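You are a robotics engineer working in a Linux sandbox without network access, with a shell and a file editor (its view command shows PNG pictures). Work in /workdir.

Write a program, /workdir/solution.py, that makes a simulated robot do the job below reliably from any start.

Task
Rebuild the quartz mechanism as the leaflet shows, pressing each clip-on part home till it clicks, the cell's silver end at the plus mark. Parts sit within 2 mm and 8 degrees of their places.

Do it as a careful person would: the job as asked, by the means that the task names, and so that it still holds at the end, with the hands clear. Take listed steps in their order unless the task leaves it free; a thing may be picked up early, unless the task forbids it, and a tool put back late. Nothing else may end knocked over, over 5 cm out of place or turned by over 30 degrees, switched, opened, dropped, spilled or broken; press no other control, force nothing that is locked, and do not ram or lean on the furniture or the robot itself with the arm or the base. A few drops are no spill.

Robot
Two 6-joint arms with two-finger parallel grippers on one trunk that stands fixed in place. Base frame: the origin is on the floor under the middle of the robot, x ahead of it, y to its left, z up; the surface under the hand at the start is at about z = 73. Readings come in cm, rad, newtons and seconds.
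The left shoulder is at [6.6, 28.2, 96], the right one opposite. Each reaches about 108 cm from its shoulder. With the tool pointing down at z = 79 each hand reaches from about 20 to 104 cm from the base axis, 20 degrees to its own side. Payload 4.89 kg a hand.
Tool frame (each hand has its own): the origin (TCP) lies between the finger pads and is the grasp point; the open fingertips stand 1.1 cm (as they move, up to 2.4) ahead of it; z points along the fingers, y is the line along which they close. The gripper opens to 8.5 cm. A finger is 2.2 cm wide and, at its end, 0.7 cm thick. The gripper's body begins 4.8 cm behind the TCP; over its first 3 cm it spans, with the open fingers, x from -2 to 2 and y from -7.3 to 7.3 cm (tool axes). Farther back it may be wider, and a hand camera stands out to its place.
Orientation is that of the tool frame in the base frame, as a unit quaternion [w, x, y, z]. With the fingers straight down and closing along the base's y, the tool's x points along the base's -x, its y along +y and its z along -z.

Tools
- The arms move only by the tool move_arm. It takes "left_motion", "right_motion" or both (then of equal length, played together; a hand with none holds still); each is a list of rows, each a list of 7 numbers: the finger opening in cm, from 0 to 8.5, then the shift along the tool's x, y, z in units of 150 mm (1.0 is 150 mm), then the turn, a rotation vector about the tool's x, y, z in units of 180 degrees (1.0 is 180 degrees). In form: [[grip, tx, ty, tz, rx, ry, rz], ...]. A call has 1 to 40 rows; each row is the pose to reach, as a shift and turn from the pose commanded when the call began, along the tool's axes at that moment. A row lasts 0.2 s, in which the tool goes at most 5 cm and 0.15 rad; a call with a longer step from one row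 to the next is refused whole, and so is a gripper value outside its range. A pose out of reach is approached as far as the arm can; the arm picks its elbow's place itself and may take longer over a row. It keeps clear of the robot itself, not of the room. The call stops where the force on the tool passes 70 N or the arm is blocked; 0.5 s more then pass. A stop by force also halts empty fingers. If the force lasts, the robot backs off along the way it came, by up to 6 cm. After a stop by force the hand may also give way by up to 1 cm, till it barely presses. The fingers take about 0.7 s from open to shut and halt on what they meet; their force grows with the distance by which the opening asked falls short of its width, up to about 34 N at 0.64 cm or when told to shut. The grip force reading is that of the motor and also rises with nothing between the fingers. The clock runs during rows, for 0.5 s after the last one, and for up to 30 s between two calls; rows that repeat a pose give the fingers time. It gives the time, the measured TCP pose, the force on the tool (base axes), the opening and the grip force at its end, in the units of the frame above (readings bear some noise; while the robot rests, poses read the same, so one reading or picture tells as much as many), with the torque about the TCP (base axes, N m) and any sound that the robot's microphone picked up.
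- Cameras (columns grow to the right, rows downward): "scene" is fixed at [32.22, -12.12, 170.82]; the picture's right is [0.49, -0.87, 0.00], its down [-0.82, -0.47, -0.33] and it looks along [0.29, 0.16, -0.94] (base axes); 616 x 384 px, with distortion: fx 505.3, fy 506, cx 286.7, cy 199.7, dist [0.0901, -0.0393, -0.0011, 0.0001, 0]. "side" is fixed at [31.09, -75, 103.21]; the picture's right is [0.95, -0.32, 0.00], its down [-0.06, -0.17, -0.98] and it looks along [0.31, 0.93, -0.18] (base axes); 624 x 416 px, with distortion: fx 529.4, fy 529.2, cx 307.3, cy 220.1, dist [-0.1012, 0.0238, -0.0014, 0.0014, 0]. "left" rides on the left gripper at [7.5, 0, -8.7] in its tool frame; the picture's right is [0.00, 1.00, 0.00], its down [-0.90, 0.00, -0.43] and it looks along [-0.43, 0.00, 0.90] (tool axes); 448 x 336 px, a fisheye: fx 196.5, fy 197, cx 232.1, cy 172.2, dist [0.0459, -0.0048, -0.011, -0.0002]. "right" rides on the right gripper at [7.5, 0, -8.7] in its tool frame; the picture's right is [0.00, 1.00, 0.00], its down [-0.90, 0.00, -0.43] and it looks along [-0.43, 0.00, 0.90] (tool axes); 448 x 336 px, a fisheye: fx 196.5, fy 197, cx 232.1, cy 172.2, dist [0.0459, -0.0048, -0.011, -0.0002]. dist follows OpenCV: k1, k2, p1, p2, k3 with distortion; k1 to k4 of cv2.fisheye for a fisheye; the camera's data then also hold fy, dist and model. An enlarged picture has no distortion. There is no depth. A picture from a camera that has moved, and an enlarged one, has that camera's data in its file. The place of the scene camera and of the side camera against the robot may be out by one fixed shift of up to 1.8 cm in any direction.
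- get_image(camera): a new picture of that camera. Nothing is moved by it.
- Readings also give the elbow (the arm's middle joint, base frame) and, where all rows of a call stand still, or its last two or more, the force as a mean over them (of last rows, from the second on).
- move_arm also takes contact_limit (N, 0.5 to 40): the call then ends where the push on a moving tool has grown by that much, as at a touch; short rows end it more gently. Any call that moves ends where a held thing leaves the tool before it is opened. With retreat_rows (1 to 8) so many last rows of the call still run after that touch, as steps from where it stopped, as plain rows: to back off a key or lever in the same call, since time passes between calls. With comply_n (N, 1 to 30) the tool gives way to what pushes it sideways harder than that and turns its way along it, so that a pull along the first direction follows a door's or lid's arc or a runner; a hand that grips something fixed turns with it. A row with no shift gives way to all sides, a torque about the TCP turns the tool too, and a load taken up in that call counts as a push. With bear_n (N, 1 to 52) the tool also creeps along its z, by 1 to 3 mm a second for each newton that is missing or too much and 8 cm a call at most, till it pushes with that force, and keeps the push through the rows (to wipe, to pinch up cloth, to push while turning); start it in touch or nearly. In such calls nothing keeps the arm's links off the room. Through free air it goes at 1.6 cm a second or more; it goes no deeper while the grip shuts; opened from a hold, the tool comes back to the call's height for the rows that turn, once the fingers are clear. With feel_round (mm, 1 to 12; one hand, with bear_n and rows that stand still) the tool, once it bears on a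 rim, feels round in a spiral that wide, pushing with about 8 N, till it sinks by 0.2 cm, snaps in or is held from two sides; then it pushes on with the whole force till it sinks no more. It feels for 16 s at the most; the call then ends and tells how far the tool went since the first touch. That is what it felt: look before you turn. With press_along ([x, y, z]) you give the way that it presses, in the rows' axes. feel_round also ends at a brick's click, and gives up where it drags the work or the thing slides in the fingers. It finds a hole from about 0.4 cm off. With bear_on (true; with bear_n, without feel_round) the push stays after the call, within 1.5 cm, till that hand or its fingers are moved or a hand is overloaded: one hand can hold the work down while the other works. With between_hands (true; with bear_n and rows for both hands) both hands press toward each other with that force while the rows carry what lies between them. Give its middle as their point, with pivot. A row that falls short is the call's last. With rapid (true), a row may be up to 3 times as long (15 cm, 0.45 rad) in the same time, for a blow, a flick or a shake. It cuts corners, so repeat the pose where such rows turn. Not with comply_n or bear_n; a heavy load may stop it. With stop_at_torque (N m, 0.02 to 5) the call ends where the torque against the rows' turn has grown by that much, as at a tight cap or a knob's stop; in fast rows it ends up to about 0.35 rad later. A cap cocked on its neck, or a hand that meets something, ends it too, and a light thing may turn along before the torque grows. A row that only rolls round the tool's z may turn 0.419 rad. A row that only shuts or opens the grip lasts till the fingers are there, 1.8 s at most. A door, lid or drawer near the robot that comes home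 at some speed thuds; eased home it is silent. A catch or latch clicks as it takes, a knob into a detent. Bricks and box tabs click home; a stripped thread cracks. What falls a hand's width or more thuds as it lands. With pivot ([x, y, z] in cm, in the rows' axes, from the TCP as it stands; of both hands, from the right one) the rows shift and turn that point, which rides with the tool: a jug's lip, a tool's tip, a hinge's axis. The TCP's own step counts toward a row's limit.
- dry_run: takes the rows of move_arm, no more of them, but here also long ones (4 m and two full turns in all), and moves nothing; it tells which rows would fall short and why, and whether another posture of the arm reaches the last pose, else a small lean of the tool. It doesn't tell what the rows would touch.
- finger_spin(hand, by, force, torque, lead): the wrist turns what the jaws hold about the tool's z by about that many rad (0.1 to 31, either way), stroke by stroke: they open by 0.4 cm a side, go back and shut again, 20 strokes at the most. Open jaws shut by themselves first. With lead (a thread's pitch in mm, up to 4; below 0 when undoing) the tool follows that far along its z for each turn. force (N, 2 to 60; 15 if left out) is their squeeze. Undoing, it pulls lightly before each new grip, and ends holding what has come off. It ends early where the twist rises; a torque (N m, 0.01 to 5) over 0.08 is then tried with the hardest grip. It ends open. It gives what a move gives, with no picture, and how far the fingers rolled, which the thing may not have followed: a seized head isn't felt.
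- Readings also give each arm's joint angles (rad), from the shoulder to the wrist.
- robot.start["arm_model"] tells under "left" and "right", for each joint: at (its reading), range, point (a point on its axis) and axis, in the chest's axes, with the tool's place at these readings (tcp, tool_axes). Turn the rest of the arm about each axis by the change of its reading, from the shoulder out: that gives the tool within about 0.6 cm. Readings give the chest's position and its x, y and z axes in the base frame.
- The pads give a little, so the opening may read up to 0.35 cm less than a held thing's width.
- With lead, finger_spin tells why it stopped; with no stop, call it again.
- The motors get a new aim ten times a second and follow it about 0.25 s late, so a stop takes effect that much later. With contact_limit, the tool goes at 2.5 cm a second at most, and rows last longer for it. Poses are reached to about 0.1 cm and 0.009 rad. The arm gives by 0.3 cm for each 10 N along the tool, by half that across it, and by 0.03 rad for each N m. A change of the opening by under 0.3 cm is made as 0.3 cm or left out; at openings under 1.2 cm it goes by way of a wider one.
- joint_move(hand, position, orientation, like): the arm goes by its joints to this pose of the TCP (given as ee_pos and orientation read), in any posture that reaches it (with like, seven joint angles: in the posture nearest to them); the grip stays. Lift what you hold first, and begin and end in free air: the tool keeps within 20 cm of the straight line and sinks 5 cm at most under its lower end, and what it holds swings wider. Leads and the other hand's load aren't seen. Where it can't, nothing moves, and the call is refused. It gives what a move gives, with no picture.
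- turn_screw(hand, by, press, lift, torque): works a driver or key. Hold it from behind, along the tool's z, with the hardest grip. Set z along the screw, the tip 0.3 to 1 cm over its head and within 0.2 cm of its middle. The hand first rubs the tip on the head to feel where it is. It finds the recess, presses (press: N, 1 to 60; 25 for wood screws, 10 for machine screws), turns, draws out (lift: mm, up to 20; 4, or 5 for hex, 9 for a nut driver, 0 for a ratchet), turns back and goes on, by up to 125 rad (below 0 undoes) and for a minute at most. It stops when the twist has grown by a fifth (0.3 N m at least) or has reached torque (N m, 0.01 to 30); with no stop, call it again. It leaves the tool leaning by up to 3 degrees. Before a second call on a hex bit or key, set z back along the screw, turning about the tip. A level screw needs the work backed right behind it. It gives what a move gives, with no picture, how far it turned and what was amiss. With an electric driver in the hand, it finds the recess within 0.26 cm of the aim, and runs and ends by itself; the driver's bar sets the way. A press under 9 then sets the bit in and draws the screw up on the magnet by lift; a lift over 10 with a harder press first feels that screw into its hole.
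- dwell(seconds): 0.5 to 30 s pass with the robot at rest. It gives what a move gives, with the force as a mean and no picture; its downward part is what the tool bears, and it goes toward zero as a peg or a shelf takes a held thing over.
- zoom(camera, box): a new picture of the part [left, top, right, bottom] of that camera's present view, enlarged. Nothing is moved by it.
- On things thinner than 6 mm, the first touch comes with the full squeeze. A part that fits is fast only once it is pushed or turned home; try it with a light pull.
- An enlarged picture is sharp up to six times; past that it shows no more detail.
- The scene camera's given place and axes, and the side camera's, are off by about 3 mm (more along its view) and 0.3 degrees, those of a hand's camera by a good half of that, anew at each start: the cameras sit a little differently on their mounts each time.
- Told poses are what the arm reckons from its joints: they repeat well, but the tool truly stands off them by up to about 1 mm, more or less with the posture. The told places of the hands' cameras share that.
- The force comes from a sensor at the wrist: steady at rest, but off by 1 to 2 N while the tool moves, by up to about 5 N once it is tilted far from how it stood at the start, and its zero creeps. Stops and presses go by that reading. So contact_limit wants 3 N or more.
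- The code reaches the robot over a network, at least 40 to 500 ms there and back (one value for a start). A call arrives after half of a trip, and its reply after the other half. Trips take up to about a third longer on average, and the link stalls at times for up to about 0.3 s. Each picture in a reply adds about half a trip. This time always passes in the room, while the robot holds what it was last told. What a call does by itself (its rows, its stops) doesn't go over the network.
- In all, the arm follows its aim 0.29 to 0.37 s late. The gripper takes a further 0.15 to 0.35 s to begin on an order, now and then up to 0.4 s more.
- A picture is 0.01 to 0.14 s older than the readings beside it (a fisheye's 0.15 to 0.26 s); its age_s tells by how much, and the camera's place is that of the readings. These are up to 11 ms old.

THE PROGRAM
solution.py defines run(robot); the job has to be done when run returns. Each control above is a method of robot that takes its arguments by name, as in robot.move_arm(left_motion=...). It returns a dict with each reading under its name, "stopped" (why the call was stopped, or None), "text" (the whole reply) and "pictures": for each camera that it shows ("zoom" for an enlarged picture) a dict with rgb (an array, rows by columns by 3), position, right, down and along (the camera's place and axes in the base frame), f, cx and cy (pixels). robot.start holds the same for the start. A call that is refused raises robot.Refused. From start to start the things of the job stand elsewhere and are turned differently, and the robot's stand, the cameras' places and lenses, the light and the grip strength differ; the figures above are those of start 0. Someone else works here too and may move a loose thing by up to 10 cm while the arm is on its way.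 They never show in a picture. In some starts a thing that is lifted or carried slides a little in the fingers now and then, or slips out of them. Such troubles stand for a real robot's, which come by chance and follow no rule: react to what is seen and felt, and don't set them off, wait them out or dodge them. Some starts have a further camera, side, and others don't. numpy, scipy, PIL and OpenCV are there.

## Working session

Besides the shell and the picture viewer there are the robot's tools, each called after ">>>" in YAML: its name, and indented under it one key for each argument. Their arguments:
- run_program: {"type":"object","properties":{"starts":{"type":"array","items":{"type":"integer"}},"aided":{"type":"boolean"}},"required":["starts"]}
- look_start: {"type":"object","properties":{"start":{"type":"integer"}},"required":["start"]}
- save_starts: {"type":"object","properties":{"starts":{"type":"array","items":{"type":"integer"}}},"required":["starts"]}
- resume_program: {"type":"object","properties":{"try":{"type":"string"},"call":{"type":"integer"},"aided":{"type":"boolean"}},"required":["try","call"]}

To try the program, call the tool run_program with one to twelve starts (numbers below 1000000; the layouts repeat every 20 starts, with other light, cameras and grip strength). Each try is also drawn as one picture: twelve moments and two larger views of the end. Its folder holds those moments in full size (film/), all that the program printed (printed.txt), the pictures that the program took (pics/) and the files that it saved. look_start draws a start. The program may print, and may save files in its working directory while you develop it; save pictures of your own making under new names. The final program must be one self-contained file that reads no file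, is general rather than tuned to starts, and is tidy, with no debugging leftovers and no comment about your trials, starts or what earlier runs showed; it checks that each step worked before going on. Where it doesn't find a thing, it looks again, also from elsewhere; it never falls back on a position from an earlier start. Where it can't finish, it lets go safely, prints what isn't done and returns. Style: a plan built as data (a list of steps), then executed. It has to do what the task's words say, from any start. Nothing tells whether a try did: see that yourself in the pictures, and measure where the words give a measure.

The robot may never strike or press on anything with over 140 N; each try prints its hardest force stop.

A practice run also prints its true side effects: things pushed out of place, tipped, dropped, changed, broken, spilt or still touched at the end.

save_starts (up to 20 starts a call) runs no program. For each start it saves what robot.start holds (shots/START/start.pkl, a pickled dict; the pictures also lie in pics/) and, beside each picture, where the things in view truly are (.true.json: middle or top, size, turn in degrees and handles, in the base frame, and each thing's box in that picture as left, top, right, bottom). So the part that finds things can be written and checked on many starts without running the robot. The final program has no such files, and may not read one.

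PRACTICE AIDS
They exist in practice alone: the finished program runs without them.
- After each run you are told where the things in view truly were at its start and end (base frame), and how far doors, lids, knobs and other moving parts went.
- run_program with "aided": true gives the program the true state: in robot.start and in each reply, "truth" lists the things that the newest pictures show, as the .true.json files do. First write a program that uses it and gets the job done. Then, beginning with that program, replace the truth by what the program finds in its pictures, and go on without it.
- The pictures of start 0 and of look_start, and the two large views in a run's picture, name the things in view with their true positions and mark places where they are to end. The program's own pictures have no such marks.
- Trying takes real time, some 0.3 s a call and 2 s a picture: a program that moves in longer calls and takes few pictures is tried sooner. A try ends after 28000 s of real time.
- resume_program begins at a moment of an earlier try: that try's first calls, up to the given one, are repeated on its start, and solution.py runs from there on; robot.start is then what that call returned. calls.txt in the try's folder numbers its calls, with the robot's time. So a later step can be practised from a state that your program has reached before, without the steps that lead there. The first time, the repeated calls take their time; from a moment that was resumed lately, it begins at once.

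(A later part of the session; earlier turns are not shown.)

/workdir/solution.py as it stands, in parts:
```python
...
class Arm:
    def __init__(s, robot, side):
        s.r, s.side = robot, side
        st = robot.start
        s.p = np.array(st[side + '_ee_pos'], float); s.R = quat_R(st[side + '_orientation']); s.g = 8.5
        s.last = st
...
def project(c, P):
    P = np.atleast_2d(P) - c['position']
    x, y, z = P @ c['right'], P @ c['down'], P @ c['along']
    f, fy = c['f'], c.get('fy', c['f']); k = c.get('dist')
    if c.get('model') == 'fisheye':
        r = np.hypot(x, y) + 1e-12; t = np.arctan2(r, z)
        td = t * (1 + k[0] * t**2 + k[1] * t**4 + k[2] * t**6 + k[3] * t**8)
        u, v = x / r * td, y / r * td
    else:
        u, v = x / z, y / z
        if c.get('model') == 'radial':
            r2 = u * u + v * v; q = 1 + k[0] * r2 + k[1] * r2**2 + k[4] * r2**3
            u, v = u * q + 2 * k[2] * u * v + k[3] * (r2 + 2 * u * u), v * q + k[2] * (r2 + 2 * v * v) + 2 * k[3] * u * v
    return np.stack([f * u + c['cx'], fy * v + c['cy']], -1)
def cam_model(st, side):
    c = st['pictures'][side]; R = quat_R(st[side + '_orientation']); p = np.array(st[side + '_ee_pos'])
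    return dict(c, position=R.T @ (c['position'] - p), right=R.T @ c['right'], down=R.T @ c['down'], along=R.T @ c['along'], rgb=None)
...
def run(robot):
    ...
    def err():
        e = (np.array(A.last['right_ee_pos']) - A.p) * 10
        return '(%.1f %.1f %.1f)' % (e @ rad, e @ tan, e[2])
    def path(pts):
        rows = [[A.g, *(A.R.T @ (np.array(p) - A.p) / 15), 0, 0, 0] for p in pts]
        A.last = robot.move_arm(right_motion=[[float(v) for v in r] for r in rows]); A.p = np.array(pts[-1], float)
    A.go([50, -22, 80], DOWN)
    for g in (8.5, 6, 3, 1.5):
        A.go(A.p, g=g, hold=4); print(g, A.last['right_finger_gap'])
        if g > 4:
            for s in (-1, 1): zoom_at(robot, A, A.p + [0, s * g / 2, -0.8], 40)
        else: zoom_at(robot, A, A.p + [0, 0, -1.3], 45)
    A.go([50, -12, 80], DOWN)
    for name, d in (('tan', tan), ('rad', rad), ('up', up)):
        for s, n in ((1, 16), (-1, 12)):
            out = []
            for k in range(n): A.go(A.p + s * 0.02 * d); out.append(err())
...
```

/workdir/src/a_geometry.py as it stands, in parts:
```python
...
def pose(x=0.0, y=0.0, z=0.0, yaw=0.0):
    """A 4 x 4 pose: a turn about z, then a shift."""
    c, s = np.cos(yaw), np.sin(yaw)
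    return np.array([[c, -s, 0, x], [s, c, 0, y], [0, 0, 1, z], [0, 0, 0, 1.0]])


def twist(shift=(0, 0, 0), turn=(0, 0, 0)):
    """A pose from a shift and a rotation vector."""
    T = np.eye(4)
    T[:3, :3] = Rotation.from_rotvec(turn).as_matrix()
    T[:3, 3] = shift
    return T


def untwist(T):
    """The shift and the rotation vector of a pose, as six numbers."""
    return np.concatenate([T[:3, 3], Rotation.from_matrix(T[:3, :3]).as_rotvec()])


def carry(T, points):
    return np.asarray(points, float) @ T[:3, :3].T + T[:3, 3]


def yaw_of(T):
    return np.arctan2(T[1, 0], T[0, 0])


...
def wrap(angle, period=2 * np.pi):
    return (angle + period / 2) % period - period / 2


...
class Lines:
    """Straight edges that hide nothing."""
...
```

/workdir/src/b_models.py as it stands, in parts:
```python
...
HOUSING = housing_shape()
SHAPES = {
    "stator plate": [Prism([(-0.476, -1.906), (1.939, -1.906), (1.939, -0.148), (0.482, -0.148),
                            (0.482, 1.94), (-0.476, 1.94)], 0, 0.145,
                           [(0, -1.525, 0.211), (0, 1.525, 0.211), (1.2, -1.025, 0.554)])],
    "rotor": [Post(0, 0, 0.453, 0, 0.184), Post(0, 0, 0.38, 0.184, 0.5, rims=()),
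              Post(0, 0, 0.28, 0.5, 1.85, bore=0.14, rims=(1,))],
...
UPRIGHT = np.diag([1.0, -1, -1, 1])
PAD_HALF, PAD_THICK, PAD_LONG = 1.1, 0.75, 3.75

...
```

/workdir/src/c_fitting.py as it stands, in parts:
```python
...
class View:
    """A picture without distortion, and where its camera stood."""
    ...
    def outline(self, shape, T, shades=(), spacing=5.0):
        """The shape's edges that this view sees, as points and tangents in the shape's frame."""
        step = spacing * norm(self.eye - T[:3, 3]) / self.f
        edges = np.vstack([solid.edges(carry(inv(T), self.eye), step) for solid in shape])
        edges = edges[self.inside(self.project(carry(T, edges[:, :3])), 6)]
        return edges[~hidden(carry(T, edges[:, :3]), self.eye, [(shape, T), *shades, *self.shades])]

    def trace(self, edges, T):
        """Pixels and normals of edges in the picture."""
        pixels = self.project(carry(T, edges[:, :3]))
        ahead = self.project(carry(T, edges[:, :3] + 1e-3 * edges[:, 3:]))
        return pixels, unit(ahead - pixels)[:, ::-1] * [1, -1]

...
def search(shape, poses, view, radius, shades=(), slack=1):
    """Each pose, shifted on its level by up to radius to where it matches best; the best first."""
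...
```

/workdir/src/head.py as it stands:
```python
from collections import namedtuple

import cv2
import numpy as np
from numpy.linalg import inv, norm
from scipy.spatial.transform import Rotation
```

```bash
cd /workdir && python3 - <<'E'
s=open('/workdir/src/b_models.py').read()
a=s.index('PAD_HALF, PAD_THICK')
s=s[:a]+'''PAD_HALF, PAD_THICK, PAD_LONG = 1.1, 0.662, 3.655


def tip_depth(gap):
    """How far below the hand's origin the fingers end; they swing on links."""
    return np.sqrt(5.715 ** 2 - (gap / 2 - 0.575) ** 2) - 3.286


def finger_shape(gap):
    z, shape = -tip_depth(gap) - 0.04, []
    for side in (-1, 1):
        pad, back, link = (sorted(side * (gap / 2 + np.array(span)))
                           for span in ((-0.03, 0.72), (0.7, 1.35), (0.4, 2.2)))
        shape += [box(-PAD_HALF, PAD_HALF, *pad, z, z + PAD_LONG), box(-0.8, 0.8, *back, z + 0.6, z + PAD_LONG),
                  box(-1.4, 1.4, *link, z + PAD_LONG, z + 8)]
    return shape


def pad_lines(gap, side):
    """The edges of one pad that its hand's camera sees."""
    x, tip = PAD_HALF, -tip_depth(gap)
    low, end, top = tip + 0.6, tip + 0.265, tip + PAD_LONG
    face, seam, back = side * (gap / 2 + np.array([0, 0.158, PAD_THICK]))
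    return [Lines([((x, face, top), (x, back, top)), ((x, seam, low), (x, seam, top)),
                   ((x, back, low), (x, back, top)), ((-x, face, top), (-x, seam, top)),
                   ((x, face, top), (-x, face, top)), ((-x, face, low + 0.4), (-x, face, top)),
                   ((x, face, end), (x, back, end))])]
'''
open('/workdir/src/b_models.py','w').write(s)
E
cat > src/d_hand.py <<'E'
# ---------------------------------------------------------------- one arm and its camera

class Trouble(Exception):
    """A step that did not work out."""


def camera_pose(picture):
    axes = np.column_stack([picture["right"], picture["down"], picture["along"]])
    return twist(picture["position"], Rotation.from_matrix(axes).as_rotvec())


class Hand:
    """Poses are those of the upright hand frame: `at` as measured, `aim` as commanded."""

    def __init__(self, robot, side):
        self.robot, self.side, self.grip, self.sounds = robot, side, 8.5, []
        self.read(robot.start)
        self.aim = self.at
        self.lens = robot.start["pictures"][side]
        self.told_mount = self.mount = inv(self.at) @ camera_pose(self.lens)
        self.pivot = np.array(robot.start["arm_model"][side]["point"][0][:2])

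    def read(self, reply):
        w, x, y, z = reply[self.side + "_orientation"]
        self.at = twist(reply[self.side + "_ee_pos"], Rotation.from_quat([x, y, z, w]).as_rotvec()) @ UPRIGHT
        self.gap = max(reply[self.side + "_finger_gap"], 0.0)
        self.force = np.array(reply.get(self.side + "_mean force", reply[self.side + "_contact_force"]))

    def rows(self, poses):
        steps = [untwist(UPRIGHT @ inv(self.aim) @ T @ UPRIGHT) for T in poses]
        return [[float(v) for v in (self.grip, *step[:3] / 15, *step[3:] / np.pi)] for step in steps]

    def send(self, poses, **options):
        """One call through these poses. Tells whether it was stopped."""
        reply = self.robot.move_arm(**{self.side + "_motion": self.rows(poses)}, **options)
        self.read(reply)
        self.sounds += [line for line in reply["text"].lower().splitlines() if "click" in line]
        astray = norm(self.at[:3, 3] - poses[-1][:3, 3]) > 0.6
        self.aim = self.at if reply["stopped"] or astray or "bear_n" in options else poses[-1]
        return bool(reply["stopped"])

    def twist_of(self, T):
        """The wrist's turn at a pose, from the middle of its range."""
        way = T[:2, 3] - self.pivot
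        pan = np.arctan2(way[1], way[0]) - np.sign(-self.pivot[1]) * np.arcsin(min(13.8 / norm(way), 1))
        return wrap(yaw_of(T) - pan - np.pi)

    def line(self, start, end, step=4.5):
        """Poses along a straight line; the wrist turns through the middle of its range."""
        turn = wrap(yaw_of(end) - yaw_of(start))
        turn += 2 * np.pi * np.round((self.twist_of(end) - self.twist_of(start) - turn) / (2 * np.pi))
        shift = end[:3, 3] - start[:3, 3]
        lean = untwist(inv(start @ np.eye(4)) @ pose(yaw=-turn) @ end)[3:]
        count = int(np.ceil(max(norm(shift) / step, (abs(turn) + norm(lean)) / 0.145, 1)))
        poses = []
        for share in np.arange(1, count + 1) / count:
            T = pose(yaw=share * turn) @ start @ twist(turn=share * lean)
            T[:3, 3] = start[:3, 3] + share * shift
            poses.append(T)
        return poses

    def go(self, *stations, grip=None, step=4.5, rest=0):
        """Through free air by way of these poses."""
        self.grip = self.grip if grip is None else grip
        poses = [self.aim]
        for T in stations:
            poses += self.line(poses[-1], T, step)
        poses = poses[1:] + poses[-1:] * rest
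        while poses:
            turned = [norm(untwist(inv(self.aim) @ T)[3:]) > 2.8 for T in poses[:40]] + [True]
            batch, poses = poses[:turned.index(True)], poses[turned.index(True):]
            if self.send(batch) or norm(self.at[:3, 3] - batch[-1][:3, 3]) > 0.6:
                raise Trouble(f"the {self.side} arm did not get through")

    def settle(self, T, within=0.025, tries=6):
        """The joints stick, so rock the hand into place and correct by the readings."""
        for _ in range(tries):
            miss = T[:3, 3] - self.at[:3, 3]
            if norm(miss[:2]) <= within and abs(miss[2]) <= 2 * within:
                return
            lag = np.clip(self.aim[:3, 3] - self.at[:3, 3], -0.06, 0.06)
            goal = twist(lag / 2) @ T
            self.send([twist(np.array([0.07, 0.07, 0.05]) * swing) @ goal
                       for swing in (1.5, -1.5, 1, -1, 0.6, -0.6, 0.3, -0.3, 0)])

    def lower(self, depth, limit=4.0):
        """Down by depth, or till it touches. Tells whether it did."""
        return self.send(self.line(self.aim, pose(z=-depth) @ self.aim, 0.4), contact_limit=limit)

    def rise(self, height, step=2.0, rest=0):
        self.go(pose(z=height) @ self.aim, step=step, rest=rest)

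    def fingers(self, grip):
        self.grip = grip
        self.send([self.aim] * 2)

    def pixels(self, points):
        """Where points in the base frame lie in the whole fisheye picture."""
        seen, k = carry(inv(self.at @ self.mount), points), self.lens["dist"]
        off = norm(seen[..., :2], axis=-1, keepdims=True) + 1e-9
        angle = np.arctan2(off, seen[..., 2:])
        bent = angle * np.polyval([*k[::-1], 1], angle ** 2)
        return seen[..., :2] / off * bent * (self.lens["f"], self.lens["fy"]) + (self.lens["cx"], self.lens["cy"])

    def look(self, point, radius):
        """An enlarged picture of what lies within radius of the point."""
        size = np.array(self.lens["rgb"].shape[1::-1])
        distance = norm(np.asarray(point) - (self.at @ self.mount)[:3, 3])
        half = np.clip(self.lens["f"] * np.arctan(radius / distance), 30, 110)
        middle = np.clip(self.pixels(point), half, size - half)
        reply = self.robot.zoom(camera=self.side, box=[float(v) for v in (*middle - half, *middle + half)])
        picture = reply["pictures"]["zoom"]
        self.at = camera_pose(picture) @ inv(self.told_mount)
        return View(picture, self.at @ self.mount, [(finger_shape(self.gap), self.at)])

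    def calibrate(self):
        """Finds the camera's true place on its mount from the pads it sees. Tells whether it did."""
        view = self.look(carry(self.at, (0, 0, -0.8)), 2.3)
        view.shades = []
        pads = [pad_lines(self.gap, side) for side in (-1, 1)]
        start = search(pads[0] + pads[1], [self.at], view, 0.8, slack=3)[0].pose
        start = fit(pads[0] + pads[1], start, [view], [0.5] * 3 + [0] * 3, reaches=(14, 10, 8, 6, 4, 3)).pose
        fits = [fit(pad, start, [view], [0.5] * 3 + [0] * 3, reaches=(4, 3, 2, 2)) for pad in pads]
        shifts = [(inv(self.at) @ found.pose)[:3, 3] for found in fits]
        if min(found.support for found in fits) < 0.45 or norm(shifts[0] - shifts[1]) > 0.1:
            return False
        self.mount = twist(-np.mean(shifts, axis=0)) @ self.mount
        return True
E
cat > dev/trace.py <<'E'

# ======== development wrapper
import time as _time, pickle as _pickle
from PIL import Image as _Image
_LOG = []
class Traced:
    def __init__(s, robot):
        s._r = robot; s.start = robot.start; s.Refused = robot.Refused; s.n = 0; s.last = robot.start
    def __getattr__(s, name):
        f = getattr(s._r, name)
        def call(**kw):
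            rep = f(**kw); s.n += 1; s.last = rep
            side = 'left' if 'left_motion' in kw or kw.get('camera') == 'left' or kw.get('hand') == 'left' else 'right'
            if name == 'move_arm':
                rows = kw.get(side + '_motion'); opt = {k: v for k, v in kw.items() if 'motion' not in k}
                extra = [l for l in rep['text'].splitlines() if not l.startswith(('left', 'right', 'clock', 'chest')) and l.strip()]
                print(f" c{s.n} t{rep['clock']:.0f} {side[0]} n{len(rows)} g{rows[-1][0]:.2f} {opt or ''} -> {rep[side+'_ee_pos']} gap {rep[side+'_finger_gap']} gf {rep[side+'_gripper_force']} F {rep.get(side+'_mean force', rep[side+'_contact_force'])}", ' | '.join(extra)[:260])
            return rep
        return call
_fit0, _search0, _count = fit, search, [0]
def _overlay(v, items, shades=(), scale=2):
    im = cv2.resize((255 * (v.rgb / 255.) ** 0.7).astype(np.uint8), None, fx=scale, fy=scale, interpolation=cv2.INTER_CUBIC)
    for k, (shape, T) in enumerate(items):
        E = v.outline(shape, T, shades, 3)
        if not len(E): continue
        uv = np.round((v.trace(E, T)[0] + .5) * scale - .5).astype(int); im[uv[:, 1], uv[:, 0]] = [(0, 255, 0), (255, 0, 255)][k % 2]; im[uv[:, 1], uv[:, 0] + 1] = [(0, 255, 0), (255, 0, 255)][k % 2]
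    return im[::-1, ::-1]
def _name(shape):
    return 'housing' if shape is HOUSING else next((k for k, v in SHAPES.items() if v is shape), 'other')
def fit(shape, T, views, play, shades=(), **kw):
    out = _fit0(shape, T, views, play, shades, **kw); _count[0] += 1
    ref = kw.get('prior', T); ref = T if ref is None else ref; F = kw.get('frame', ref); F = ref if F is None else F
    d = untwist(inv(F) @ out.pose @ inv(ref) @ F); dp = F[:3, :3].T @ (out.pose[:3, 3] - ref[:3, 3])
    print(f"   fit{_count[0]} {_name(shape)} pic{[getattr(v,'n','?') for v in views]} sup {out.support:.2f} at {out.pose[:3,3].round(3)} yaw {np.degrees(yaw_of(out.pose)):.2f} d {dp.round(3)} r {np.degrees(d[3:]).round(1)}")
    _Image.fromarray(_overlay(views[-1], [(shape, out.pose)], shades)).save(f'fit{_count[0]:03d}.jpg', quality=88)
    return out
_look0, _views = Hand.look, [0]
def _look(self, *a, **k):
    v = _look0(self, *a, **k); v.n = self.robot.n
    _LOG.append(dict(n=v.n, side=self.side, at=self.at, gap=self.gap, camera=v.camera, f=v.f, c=v.centre))
    _pickle.dump(_LOG, open('views.pkl', 'wb'))
    return v
Hand.look = _look
np.set_printoptions(suppress=True)
E
cat > build.py <<'E'
"""build.py [dev files...]: solution.py from src (+ dev wrappers)"""
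import sys, glob
parts=['src/head.py']+sorted(glob.glob('src/?_*.py'))+['dev/%s.py'%a for a in sys.argv[1:]]
text=open(parts[0]).read()+''.join('\n\n'+open(p).read() for p in parts[1:])
compile(text,'solution.py','exec'); open('solution.py','w').write(text); print(len(text.splitlines()),'lines')
E
cat > dev/t1.py <<'E'
def run(robot):
    robot = Traced(robot)
    H0 = pose(63.988, 7.785, 74.46, -np.pi / 2)
    hands = [Hand(robot, s) for s in ('right', 'left')]
    for h in hands:
        y = h.at[1, 3]
        h.go(pose(52, y, 95, np.pi), grip=2.0, rest=3)
        print(h.calibrate(), untwist(h.mount @ inv(h.told_mount)).round(3))
        print(h.calibrate(), untwist(h.mount @ inv(h.told_mount)).round(3))
        h.go(pose(45, 1.1 * h.pivot[1], 95, np.pi))
    for h in hands:
        for head in (-90, 0, 180):
            T = H0 @ pose(0, 2.8, 2.4 + 4.5, np.radians(head))
            h.go(pose(z=6) @ T, T, grip=0, rest=3)
            print('mount check', (inv(h.at) @ camera_pose(robot.zoom(camera=h.side, box=[100, 100, 200, 200])['pictures']['zoom']) @ inv(h.told_mount))[:3, 3].round(3))
            v = [h.look(H0[:3, 3], 7)]
            f = fit(HOUSING, search(HOUSING, [H0], v[0], 0.5)[0].pose, v, [.3, .3, .3, .003, .003, .02])
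            h.go(H0 @ pose(0, 2.8, 2.4 + 1.5, np.radians(head)), rest=3)
            v = [h.look(H0[:3, 3], 7), h.look(carry(H0, (0, 2.8, 0)), 3.5)]
            f = fit(HOUSING, f.pose, v, [.3, .3, .3, .003, .003, .02])
            for k in range(2):
                h.go(H0 @ pose(0, 2.8, 2.4 + .5, np.radians(head))); h.settle(H0 @ pose(0, 2.8, 2.4 + .5, np.radians(head)))
                h.lower(1.0, 3)
                print('touch', (inv(f.pose) @ h.at)[:3, 3].round(3), (inv(H0) @ h.at)[:3, 3].round(3))
            h.rise(8)
        h.go(pose(45, 1.1 * h.pivot[1], 95, np.pi))
E
python3 build.py trace t1
```

```text
646 lines
```

>>> run_program:
  starts: [0]

```text
start 0: the program ran to its end; ended at 209 s after 104 calls; force stops 0; side effects: none; picture: runs/008_start0/film.png
truly, at the start (base frame, cm): stator plate middle [68.3, -16.7, 75.0], turned -89.0 degrees; copper coil middle [61.8, -6.7, 75.5], turned -89.0 degrees; rotor middle [56.8, 2.9, 73.9], turned -164.0 degrees; white gear middle [57.9, -0.3, 73.8], turned 29.0 degrees; yellow gear middle [67.0, 23.9, 73.7], turned 88.0 degrees; blue gear middle [55.5, 31.6, 75.5], turned -72.0 degrees; red gear middle [58.9, 21.1, 75.4], turned -72.0 degrees; green gear middle [51.9, 24.6, 75.4], turned -72.0 degrees; circuit card middle [61.6, -11.9, 74.9], turned -89.0 degrees; bridge plate middle [67.7, -9.0, 75.0], turned -89.0 degrees; gold contact middle [61.9, -17.5, 74.9], turned -89.0 degrees; silver contact middle [62.0, -21.8, 74.9], turned -89.0 degrees; smoky cover middle [50.6, 6.2, 74.1], turned -99.0 degrees; setting wheel middle [81.7, -17.5, 73.6], turned 29.0 degrees; hanger plate middle [68.1, -21.8, 75.0], turned -89.0 degrees; red cell middle [42.0, 6.0, 73.7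], turned -36.0 degrees
truly, at the end (base frame, cm): stator plate middle [68.3, -16.7, 75.0], turned -89.0 degrees; copper coil middle [61.8, -6.7, 75.5], turned -89.0 degrees; rotor middle [56.8, 2.9, 73.9], turned -164.0 degrees; white gear middle [57.9, -0.3, 73.8], turned 29.0 degrees; yellow gear middle [67.0, 23.9, 73.7], turned 88.0 degrees; blue gear middle [55.5, 31.6, 75.5], turned -72.0 degrees; red gear middle [58.9, 21.1, 75.4], turned -72.0 degrees; green gear middle [51.9, 24.6, 75.4], turned -72.0 degrees; circuit card middle [61.6, -11.9, 74.9], turned -89.0 degrees; bridge plate middle [67.7, -9.0, 75.0], turned -89.0 degrees; gold contact middle [61.9, -17.5, 74.9], turned -89.0 degrees; silver contact middle [62.0, -21.8, 74.9], turned -89.0 degrees; smoky cover middle [50.6, 6.2, 74.1], turned -99.0 degrees; setting wheel middle [81.7, -17.5, 73.6], turned 29.0 degrees; hanger plate middle [68.1, -21.8, 75.0], turned -89.0 degrees; red cell middle [42.0, 6.0, 73.7], turned -36.0 degrees
much as was asked; the commanded pose now lies on the row's line, as far along as the tool got
touch [0.076 2.476 2.413] [0.015 2.782 2.49 ]
 c84 t166 l n1 g0.00  -> [66.85, 7.84, 77.36] gap 0.0 gf 27.6 F [-0.2, -0.3, 0.1] 
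 c85 t169 l n9 g0.00  -> [66.76, 7.77, 77.33] gap 0.0 gf 27.4 F [-0.2, 0.0, 0.1] 
 c86 t172 l n9 g0.00  -> [66.79, 7.81, 77.34] gap 0.0 gf 27.2 F [0.0, -0.4, -0.3] 
 c87 t175 l n9 g0.00  -> [66.79, 7.8, 77.35] gap 0.0 gf 27.4 F [0.4, -0.4, -0.2] 
 c88 t177 l n3 g0.00 {'contact_limit': 3} -> [66.79, 7.81, 76.95] gap 0.0 gf 23.8 F [0.2, -0.6, 1.0] stopped in row 3 (left hand): the force on the tool changed by as much as was asked; the commanded pose now lies on the row's line, as far along as the tool got
touch [0.036 2.496 2.413] [-0.025  2.802  2.49 ]
 c89 t179 l n4 g0.00  -> [66.77, 7.77, 84.97] gap 0.0 gf 27.1 F [-0.2, -0.6, 0.0] 
 c90 t184 l n19 g0.00  -> [66.76, 7.77, 87.02] gap 0.0 gf 26.6 F [0.0, -0.2, 0.0] 
 c91 t186 l n8 g0.00  -> [66.79, 7.76, 81.33] gap 0.0 gf 27.3 F [0.47, -0.78, 0.18] 
mount check [0.077 0.039 0.029]
   fit23 housing pic[93] sup 0.74 at [64.142  7.936 74.528] yaw -89.76 d [-0.011  0.017  0.068] r [0.1 0.1 0.2]
 c94 t190 l n4 g0.00  -> [66.76, 7.76, 78.35] gap 0.0 gf 27.1 F [0.2, -0.71, 0.19] 
   fit24 housing pic[95, 96] sup 0.67 at [64.165  7.912 74.526] yaw -89.79 d [ 0.024  0.023 -0.003] r [ 0.1  0.  -0. ]
 c97 t193 l n1 g0.00  -> [66.79, 7.75, 77.36] gap 0.0 gf 27.5 F [-0.2, -0.4, 0.8] 
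 c98 t196 l n9 g0.00  -> [66.84, 7.8, 77.32] gap 0.0 gf 26.9 F [0.2, -0.3, 0.5] 
 c99 t199 l n9 g0.00  -> [66.78, 7.77, 77.35] gap 0.0 gf 28.0 F [0.3, -0.4, -0.1] 
 c100 t200 l n3 g0.00 {'contact_limit': 3} -> [66.79, 7.77, 76.95] gap 0.0 gf 23.7 F [-0.2, -0.6, 1.4] stopped in row 3 (left hand): the force on the tool changed by as much as was asked; the commanded pose now lies on the row's line, as far along as the tool got
touch [0.15  2.632 2.417] [0.015 2.802 2.49 ]
 c101 t202 l n1 g0.00  -> [66.77, 7.78, 77.37] gap 0.0 gf 27.1 F [0.0, -0.6, -0.1] 
 c102 t204 l n3 g0.00 {'contact_limit': 3} -> [66.77, 7.76, 76.97] gap 0.0 gf 24.2 F [0.3, -0.4, 0.9] stopped in row 3 (left hand): the force on the tool changed by as much as was asked; the commanded pose now lies on the row's line, as far along as the tool got
touch [0.16  2.612 2.437] [0.025 2.782 2.51 ]
 c103 t205 l n4 g0.00  -> [66.68, 7.84, 84.96] gap 0.0 gf 27.3 F [0.4, -0.3, -0.2] 
 c104 t209 l n11 g0.00  -> [44.88, 46.24, 94.73] gap 0.0 gf 27.2 F [0.1, -1.0, -0.1]
```

```bash
cd /workdir && grep -v "^ c" runs/008*/printed.txt | cut -c1-150
```

```text
   fit1 other pic[2] sup 0.98 at [ 52.    -18.439  94.985] yaw 179.99 d [-0.007 -0.005 -0.004] r [ 0. -0.  0.]
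   fit2 other pic[2] sup 0.99 at [ 51.983 -18.443  95.004] yaw 179.99 d [0.017 0.004 0.019] r [0. 0. 0.]
   fit3 other pic[2] sup 0.98 at [ 51.966 -18.432  95.031] yaw 179.99 d [ 0.034 -0.007  0.046] r [ 0. -0.  0.]
True [-0.031  0.103 -0.029 -0.     0.     0.   ]
   fit4 other pic[3] sup 0.96 at [ 52.028 -18.542  94.957] yaw 179.99 d [-0.023 -0.009 -0.031] r [ 0. -0.  0.]
   fit5 other pic[3] sup 0.99 at [ 52.017 -18.544  94.97 ] yaw 179.99 d [0.011 0.003 0.012] r [0. 0. 0.]
   fit6 other pic[3] sup 0.98 at [ 51.995 -18.535  95.007] yaw 179.99 d [ 0.033 -0.006  0.05 ] r [ 0. -0.  0.]
True [-0.03   0.105 -0.029 -0.     0.     0.   ]
   fit7 other pic[6] sup 0.94 at [52.024 30.984 95.29 ] yaw -179.91 d [0.101 0.01  0.28 ] r [ 0. -0.  0.]
   fit8 other pic[6] sup 0.94 at [52.02  30.983 95.293] yaw -179.91 d [0.004 0.001 0.003] r [0. 0. 0.]
   fit9 other pic[6] sup 0.99 at [51.972 30.992 95.353] yaw -179.91 d [ 0.051 -0.009  0.063] r [ 0. -0.  0.]
True [ 0.007  0.219 -0.312 -0.    -0.    -0.   ]
   fit10 other pic[7] sup 0.94 at [52.012 30.767 94.985] yaw -179.91 d [-0.046  0.002 -0.025] r [ 0. -0.  0.]
   fit11 other pic[7] sup 0.94 at [52.008 30.766 94.989] yaw -179.91 d [0.004 0.001 0.004] r [0. 0. 0.]
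   fit12 other pic[7] sup 0.98 at [51.963 30.775 95.046] yaw -179.91 d [ 0.048 -0.008  0.06 ] r [ 0. -0.  0.]
True [ 0.003  0.221 -0.32  -0.    -0.    -0.   ]
mount check [ 0.004 -0.031  0.029]
   fit13 housing pic[11] sup 0.86 at [64.011  7.746 74.47 ] yaw -89.95 d [ 0.006 -0.011  0.01 ] r [-0.  -0.1  0.1]
   fit14 housing pic[13, 14] sup 0.83 at [64.025  7.77  74.459] yaw -89.95 d [-0.024  0.014 -0.011] r [ 0.  -0.1  0. ]
touch [-0.022  2.775  2.431] [-0.015  2.812  2.43 ]
touch [-0.042  2.795  2.441] [-0.035  2.832  2.44 ]
mount check [-0.044 -0.09   0.011]
   fit15 housing pic[22] sup 0.84 at [64.042  7.804 74.479] yaw -89.90 d [ 0.016 -0.007  0.019] r [ 0.2 -0.   0.1]
   fit16 housing pic[24, 25] sup 0.74 at [64.041  7.816 74.469] yaw -89.94 d [-0.011 -0.001 -0.01 ] r [ 0.2 -0.  -0. ]
touch [0.071 2.754 2.394] [0.035 2.792 2.42 ]
touch [0.041 2.774 2.404] [0.005 2.812 2.43 ]
mount check [-0.016  0.031  0.01 ]
   fit17 housing pic[42] sup 0.83 at [64.028  7.783 74.473] yaw -89.90 d [0.002 0.008 0.013] r [0.  0.  0.1]
   fit18 housing pic[44, 45] sup 0.75 at [64.043  7.775 74.468] yaw -89.92 d [ 0.009  0.015 -0.005] r [ 0. -0. -0.]
touch [-0.023  2.74   2.439] [-0.015  2.792  2.45 ]
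touch [-0.023  2.75   2.429] [-0.015  2.802  2.44 ]
mount check [-0.03   0.015 -0.   ]
   fit19 housing pic[59] sup 0.83 at [64.167  7.793 74.509] yaw -89.79 d [-0.007 -0.028  0.049] r [-0.  -0.   0.2]
   fit20 housing pic[61, 62] sup 0.77 at [64.168  7.809 74.529] yaw -89.78 d [-0.016  0.001  0.02 ] r [ 0.1 -0.1  0. ]
touch [0.032 2.644 2.418] [-0.005  2.822  2.49 ]
touch [0.032 2.615 2.428] [-0.005  2.792  2.5  ]
mount check [-0.003  0.064  0.02 ]
   fit21 housing pic[76] sup 0.73 at [64.289  7.819 74.515] yaw -89.75 d [0.002 0.015 0.055] r [ 0.1 -0.1  0.3]
   fit22 housing pic[78, 79] sup 0.67 at [64.306  7.833 74.524] yaw -89.80 d [-0.014  0.018  0.009] r [ 0.2 -0.  -0.1]
touch [0.076 2.476 2.413] [0.015 2.782 2.49 ]
touch [0.036 2.496 2.413] [-0.025  2.802  2.49 ]
mount check [0.077 0.039 0.029]
   fit23 housing pic[93] sup 0.74 at [64.142  7.936 74.528] yaw -89.76 d [-0.011  0.017  0.068] r [0.1 0.1 0.2]
   fit24 housing pic[95, 96] sup 0.67 at [64.165  7.912 74.526] yaw -89.79 d [ 0.024  0.023 -0.003] r [ 0.1  0.  -0. ]
touch [0.15  2.632 2.417] [0.015 2.802 2.49 ]
touch [0.16  2.612 2.437] [0.025 2.782 2.51 ]
```

```bash
cd /workdir && cat > dev/t1.py <<'E'
def run(robot):
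    H0 = pose(63.988, 7.785, 74.46, -np.pi / 2)
    robot = Traced(robot); rng = np.random.default_rng(0)
    h = Hand(robot, 'right')
    h.go(pose(52, -18, 95, np.pi), grip=2.0, rest=3); h.calibrate()
    for head in (-90, 0):
        T = H0 @ pose(0, 2.8, 2.4 + 4.5, np.radians(head))
        h.go(pose(z=6) @ T, T, grip=0, rest=3)
        for k in range(7):
            if k not in (3, 4): h.go(twist(rng.uniform(-.3, .3, 3)) @ T, rest=2)
            a0 = h.at
            v = h.look(H0[:3, 3], 6); a2 = h.at; h.read(robot.last); a1 = h.at
            f = _fit0(HOUSING, search(HOUSING, [H0], v, 0.5)[0].pose, [v], [.3, .3, .3, .003, .003, .02])
            d = a1[:3, 3] - a2[:3, 3]
            print('X move-zoom', (a0 - a1)[:3, 3].round(3), 'tool-cam', d.round(3), untwist(inv(a2) @ a1)[3:].round(4), 'Hcam', f.pose[:3, 3].round(3), 'Htool', (f.pose[:3, 3] + d).round(3), 'aim', (a1 - h.aim)[:3, 3].round(2), (a2 - h.aim)[:3, 3].round(2))
        h.rise(8)
E
python3 build.py trace t1
```

```text
636 lines
```

>>> run_program:
  starts: [0]

```text
start 0: the program crashed; ended at 9 s after 5 calls; force stops 0; side effects: none; picture: runs/009_start0/film.png
truly, at the start (base frame, cm): stator plate middle [68.3, -16.7, 75.0], turned -89.0 degrees; copper coil middle [61.8, -6.7, 75.5], turned -89.0 degrees; rotor middle [56.8, 2.9, 73.9], turned -164.0 degrees; white gear middle [57.9, -0.3, 73.8], turned 29.0 degrees; yellow gear middle [67.0, 23.9, 73.7], turned 88.0 degrees; blue gear middle [55.5, 31.6, 75.5], turned -72.0 degrees; red gear middle [58.9, 21.1, 75.4], turned -72.0 degrees; green gear middle [51.9, 24.6, 75.4], turned -72.0 degrees; circuit card middle [61.6, -11.9, 74.9], turned -89.0 degrees; bridge plate middle [67.7, -9.0, 75.0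], turned -89.0 degrees; gold contact middle [61.9, -17.5, 74.9], turned -89.0 degrees; silver contact middle [62.0, -21.8, 74.9], turned -89.0 degrees; smoky cover middle [50.6, 6.2, 74.1], turned -99.0 degrees; setting wheel middle [81.7, -17.5, 73.6], turned 29.0 degrees; hanger plate middle [68.1, -21.8, 75.0], turned -89.0 degrees; red cell middle [42.0, 6.0, 73.7], turned -36.0 degrees
truly, at the end (base frame, cm): stator plate middle [68.3, -16.7, 75.0], turned -89.0 degrees; copper coil middle [61.8, -6.7, 75.5], turned -89.0 degrees; rotor middle [56.8, 2.9, 73.9], turned -164.0 degrees; white gear middle [57.9, -0.3, 73.8], turned 29.0 degrees; yellow gear middle [67.0, 23.9, 73.7], turned 88.0 degrees; blue gear middle [55.5, 31.6, 75.5], turned -72.0 degrees; red gear middle [58.9, 21.1, 75.4], turned -72.0 degrees; green gear middle [51.9, 24.6, 75.4], turned -72.0 degrees; circuit card middle [61.6, -11.9, 74.9], turned -89.0 degrees; bridge plate middle [67.7, -9.0, 75.0], turned -89.0 degrees; gold contact middle [61.9, -17.5, 74.9], turned -89.0 degrees; silver contact middle [62.0, -21.8, 74.9], turned -89.0 degrees; smoky cover middle [50.6, 6.2, 74.1], turned -99.0 degrees; setting wheel middle [81.7, -17.5, 73.6], turned 29.0 degrees; hanger plate middle [68.1, -21.8, 75.0], turned -89.0 degrees; red cell middle [42.0, 6.0, 73.7], turned -36.0 degrees
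 c1 t2 r n6 g2.00  -> [52.03, -17.99, 94.98] gap 2.01 gf 0.2 F [0.45, 0.23, 0.41] 
   fit1 other pic[2] sup 0.97 at [ 52.009 -17.861  94.936] yaw 179.98 d [-0.006 -0.005 -0.002] r [ 0. -0.  0.]
   fit2 other pic[2] sup 0.97 at [ 51.999 -17.863  94.947] yaw 179.98 d [0.01  0.002 0.011] r [0. 0. 0.]
   fit3 other pic[2] sup 0.98 at [ 51.974 -17.854  94.983] yaw 179.98 d [ 0.035 -0.007  0.047] r [ 0. -0.  0.]
 c3 t7 r n12 g0.00  -> [66.78, 7.82, 81.34] gap 0.0 gf 27.5 F [0.07, -0.11, 0.55] 
 c4 t8 r n3 g0.00  -> [66.86, 7.68, 81.08] gap 0.0 gf 27.2 F [0.23, 0.2, 0.56] 
Traceback (most recent call last):
  File "solution.py", line 632, in run
    v = h.look(H0[:3, 3], 6); a2 = h.at; h.read(robot.last); a1 = h.at
                                         ~~~~~~^^^^^^^^^^^^
  File "solution.py", line 468, in read
    w, x, y, z = reply[self.side + "_orientation"]
                 ~~~~~^^^^^^^^^^^^^^^^^^^^^^^^^^^^
KeyError: 'right_orientation'
```

```bash
cd /workdir && grep "^X" runs/009*/printed.txt | cut -c1-250
```

```text
(no output)
```

```bash
cd /workdir && sed -i 's/a2 = h.at; h.read(robot.last); a1 = h.at/a2 = h.at; k or print(robot.last["text"], list(robot.last)); h.read(robot.dwell(seconds=0.5)); a1 = h.at/' dev/t1.py && python3 build.py trace t1
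```

```text
636 lines
```

>>> run_program:
  starts: [0]

```text
start 0: the program ran to its end; ended at 65 s after 44 calls; force stops 0; side effects: none; picture: runs/010_start0/film.png
truly, at the start (base frame, cm): stator plate middle [68.3, -16.7, 75.0], turned -89.0 degrees; copper coil middle [61.8, -6.7, 75.5], turned -89.0 degrees; rotor middle [56.8, 2.9, 73.9], turned -164.0 degrees; white gear middle [57.9, -0.3, 73.8], turned 29.0 degrees; yellow gear middle [67.0, 23.9, 73.7], turned 88.0 degrees; blue gear middle [55.5, 31.6, 75.5], turned -72.0 degrees; red gear middle [58.9, 21.1, 75.4], turned -72.0 degrees; green gear middle [51.9, 24.6, 75.4], turned -72.0 degrees; circuit card middle [61.6, -11.9, 74.9], turned -89.0 degrees; bridge plate middle [67.7, -9.0, 75.0], turned -89.0 degrees; gold contact middle [61.9, -17.5, 74.9], turned -89.0 degrees; silver contact middle [62.0, -21.8, 74.9], turned -89.0 degrees; smoky cover middle [50.6, 6.2, 74.1], turned -99.0 degrees; setting wheel middle [81.7, -17.5, 73.6], turned 29.0 degrees; hanger plate middle [68.1, -21.8, 75.0], turned -89.0 degrees; red cell middle [42.0, 6.0, 73.7], turned -36.0 degrees
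truly, at the end (base frame, cm): stator plate middle [68.3, -16.7, 75.0], turned -89.0 degrees; copper coil middle [61.8, -6.7, 75.5], turned -89.0 degrees; rotor middle [56.8, 2.9, 73.9], turned -164.0 degrees; white gear middle [57.9, -0.3, 73.8], turned 29.0 degrees; yellow gear middle [67.0, 23.9, 73.7], turned 88.0 degrees; blue gear middle [55.5, 31.6, 75.5], turned -72.0 degrees; red gear middle [58.9, 21.1, 75.4], turned -72.0 degrees; green gear middle [51.9, 24.6, 75.4], turned -72.0 degrees; circuit card middle [61.6, -11.9, 74.9], turned -89.0 degrees; bridge plate middle [67.7, -9.0, 75.0], turned -89.0 degrees; gold contact middle [61.9, -17.5, 74.9], turned -89.0 degrees; silver contact middle [62.0, -21.8, 74.9], turned -89.0 degrees; smoky cover middle [50.6, 6.2, 74.1], turned -99.0 degrees; setting wheel middle [81.7, -17.5, 73.6], turned 29.0 degrees; hanger plate middle [68.1, -21.8, 75.0], turned -89.0 degrees; red cell middle [42.0, 6.0, 73.7], turned -36.0 degrees
[ 0.015 -0.019  0.012] [-0.      0.0009  0.0001] Hcam [64.011  7.763 74.462] Htool [64.026  7.744 74.474] aim [ 0.   -0.01  0.06] [-0.01  0.    0.05]
 c20 t29 r n3 g0.00  -> [67.01, 7.51, 81.52] gap 0.0 gf 27.8 F [-0.24, -0.11, 0.45] 
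X move-zoom [0.   0.   0.01] tool-cam [-0.004 -0.037 -0.017] [0.     0.001  0.0005] Hcam [64.033  7.762 74.485] Htool [64.029  7.725 74.468] aim [0.01 0.   0.01] [0.01 0.04 0.03]
 c23 t34 r n4 g0.00  -> [66.99, 7.49, 89.5] gap 0.0 gf 27.1 F [0.2, 0.3, -0.5] 
 c24 t38 r n16 g0.00  -> [66.77, 7.74, 81.4] gap 0.0 gf 27.8 F [0.64, 0.53, 0.21] 
 c25 t40 r n3 g0.00  -> [66.64, 8.0, 81.43] gap 0.0 gf 27.5 F [0.4, -0.12, 0.37] 
3.10 times; it has an f, cx and cy of its own ['stopped', 'text', '3.10 times; it has an f, cx and cy of its own', 'pictures']
X move-zoom [-0.01  0.01 -0.01] tool-cam [ 0.062 -0.082  0.027] [ 0.001  -0.0005 -0.0009] Hcam [64.03   7.805 74.478] Htool [64.091  7.723 74.505] aim [ 0.06 -0.01  0.06] [-0.01  0.07  0.03]
 c28 t44 r n3 g0.00  -> [66.67, 7.71, 81.09] gap 0.0 gf 27.4 F [0.51, 0.61, 0.3] 
X move-zoom [0. 0. 0.] tool-cam [ 0.052 -0.06   0.008] [ 0.0011 -0.0003 -0.0009] Hcam [64.02   7.782 74.466] Htool [64.073  7.722 74.475] aim [ 0.   -0.03  0.01] [-0.05  0.03  0.  ]
 c31 t48 r n3 g0.00  -> [66.58, 7.89, 81.4] gap 0.0 gf 27.3 F [0.32, 0.32, 0.79] 
X move-zoom [0.   0.   0.01] tool-cam [ 0.063 -0.078  0.   ] [ 0.0013 -0.     -0.0007] Hcam [64.022  7.8   74.48 ] Htool [64.085  7.722 74.481] aim [ 0.02  0.   -0.06] [-0.05  0.08 -0.06]
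X move-zoom [0. 0. 0.] tool-cam [ 0.062 -0.078  0.   ] [ 0.0012 -0.     -0.0007] Hcam [64.023  7.799 74.48 ] Htool [64.085  7.721 74.48 ] aim [ 0.02  0.   -0.06] [-0.04  0.08 -0.06]
X move-zoom [0. 0. 0.] tool-cam [ 0.062 -0.078  0.   ] [ 0.0012 -0.     -0.0007] Hcam [64.021  7.801 74.475] Htool [64.082  7.723 74.475] aim [ 0.02  0.   -0.06] [-0.04  0.08 -0.06]
 c38 t56 r n3 g0.00  -> [66.84, 7.69, 81.69] gap 0.0 gf 27.1 F [0.52, -0.01, 0.38] 
X move-zoom [0.   0.   0.01] tool-cam [ 0.051 -0.037  0.011] [ 0.001   0.0001 -0.0008] Hcam [64.047  7.778 74.488] Htool [64.098  7.741 74.499] aim [-0.02 -0.03  0.02] [-0.07  0.01  0.01]
 c41 t61 r n3 g0.00  -> [67.03, 7.92, 81.45] gap 0.0 gf 27.3 F [0.52, 0.24, 0.3] 
X move-zoom [ 0.    0.   -0.01] tool-cam [ 0.047 -0.049 -0.001] [ 0.0008 -0.0002 -0.0005] Hcam [64.034  7.783 74.478] Htool [64.082  7.734 74.477] aim [-0.05  0.02  0.01] [-0.09  0.07  0.01]
 c44 t65 r n4 g0.00  -> [67.02, 7.87, 89.45] gap 0.0 gf 27.3 F [0.2, 0.3, 0.1]
```

```bash
cd /workdir && grep "^X" runs/010*/printed.txt | cut -c28-250
```

```text
.01] tool-cam [0.006 0.012 0.023] [0.0001 0.001  0.0004] Hcam [64.025  7.742 74.442] Htool [64.031  7.754 74.464] aim [ 0.03 -0.01  0.03] [ 0.02 -0.02  0.  ]
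] tool-cam [ 0.035 -0.04   0.002] [0.0003 0.0009 0.0004] Hcam [64.011  7.768 74.469] Htool [64.047  7.728 74.471] aim [-0.01 -0.01  0.01] [-0.04  0.03  0.01]
.01] tool-cam [ 0.035 -0.038 -0.008] [0.0001 0.0009 0.0004] Hcam [64.001  7.765 74.466] Htool [64.036  7.726 74.458] aim [-0.01  0.01  0.02] [-0.05  0.05  0.03]
-cam [ 0.035 -0.038 -0.008] [0.0001 0.0009 0.0004] Hcam [64.001  7.764 74.47 ] Htool [64.036  7.725 74.462] aim [-0.01  0.01  0.02] [-0.05  0.05  0.03]
-cam [ 0.035 -0.038 -0.008] [0.0001 0.0009 0.0004] Hcam [63.999  7.764 74.469] Htool [64.035  7.726 74.461] aim [-0.01  0.01  0.02] [-0.05  0.05  0.03]
.01] tool-cam [ 0.015 -0.019  0.012] [-0.      0.0009  0.0001] Hcam [64.011  7.763 74.462] Htool [64.026  7.744 74.474] aim [ 0.   -0.01  0.06] [-0.01  0.    0.05]
] tool-cam [-0.004 -0.037 -0.017] [0.     0.001  0.0005] Hcam [64.033  7.762 74.485] Htool [64.029  7.725 74.468] aim [0.01 0.   0.01] [0.01 0.04 0.03]
.01] tool-cam [ 0.062 -0.082  0.027] [ 0.001  -0.0005 -0.0009] Hcam [64.03   7.805 74.478] Htool [64.091  7.723 74.505] aim [ 0.06 -0.01  0.06] [-0.01  0.07  0.03]
-cam [ 0.052 -0.06   0.008] [ 0.0011 -0.0003 -0.0009] Hcam [64.02   7.782 74.466] Htool [64.073  7.722 74.475] aim [ 0.   -0.03  0.01] [-0.05  0.03  0.  ]
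] tool-cam [ 0.063 -0.078  0.   ] [ 0.0013 -0.     -0.0007] Hcam [64.022  7.8   74.48 ] Htool [64.085  7.722 74.481] aim [ 0.02  0.   -0.06] [-0.05  0.08 -0.06]
-cam [ 0.062 -0.078  0.   ] [ 0.0012 -0.     -0.0007] Hcam [64.023  7.799 74.48 ] Htool [64.085  7.721 74.48 ] aim [ 0.02  0.   -0.06] [-0.04  0.08 -0.06]
-cam [ 0.062 -0.078  0.   ] [ 0.0012 -0.     -0.0007] Hcam [64.021  7.801 74.475] Htool [64.082  7.723 74.475] aim [ 0.02  0.   -0.06] [-0.04  0.08 -0.06]
] tool-cam [ 0.051 -0.037  0.011] [ 0.001   0.0001 -0.0008] Hcam [64.047  7.778 74.488] Htool [64.098  7.741 74.499] aim [-0.02 -0.03  0.02] [-0.07  0.01  0.01]
.01] tool-cam [ 0.047 -0.049 -0.001] [ 0.0008 -0.0002 -0.0005] Hcam [64.034  7.783 74.478] Htool [64.082  7.734 74.477] aim [-0.05  0.02  0.01] [-0.09  0.07  0.01]
```

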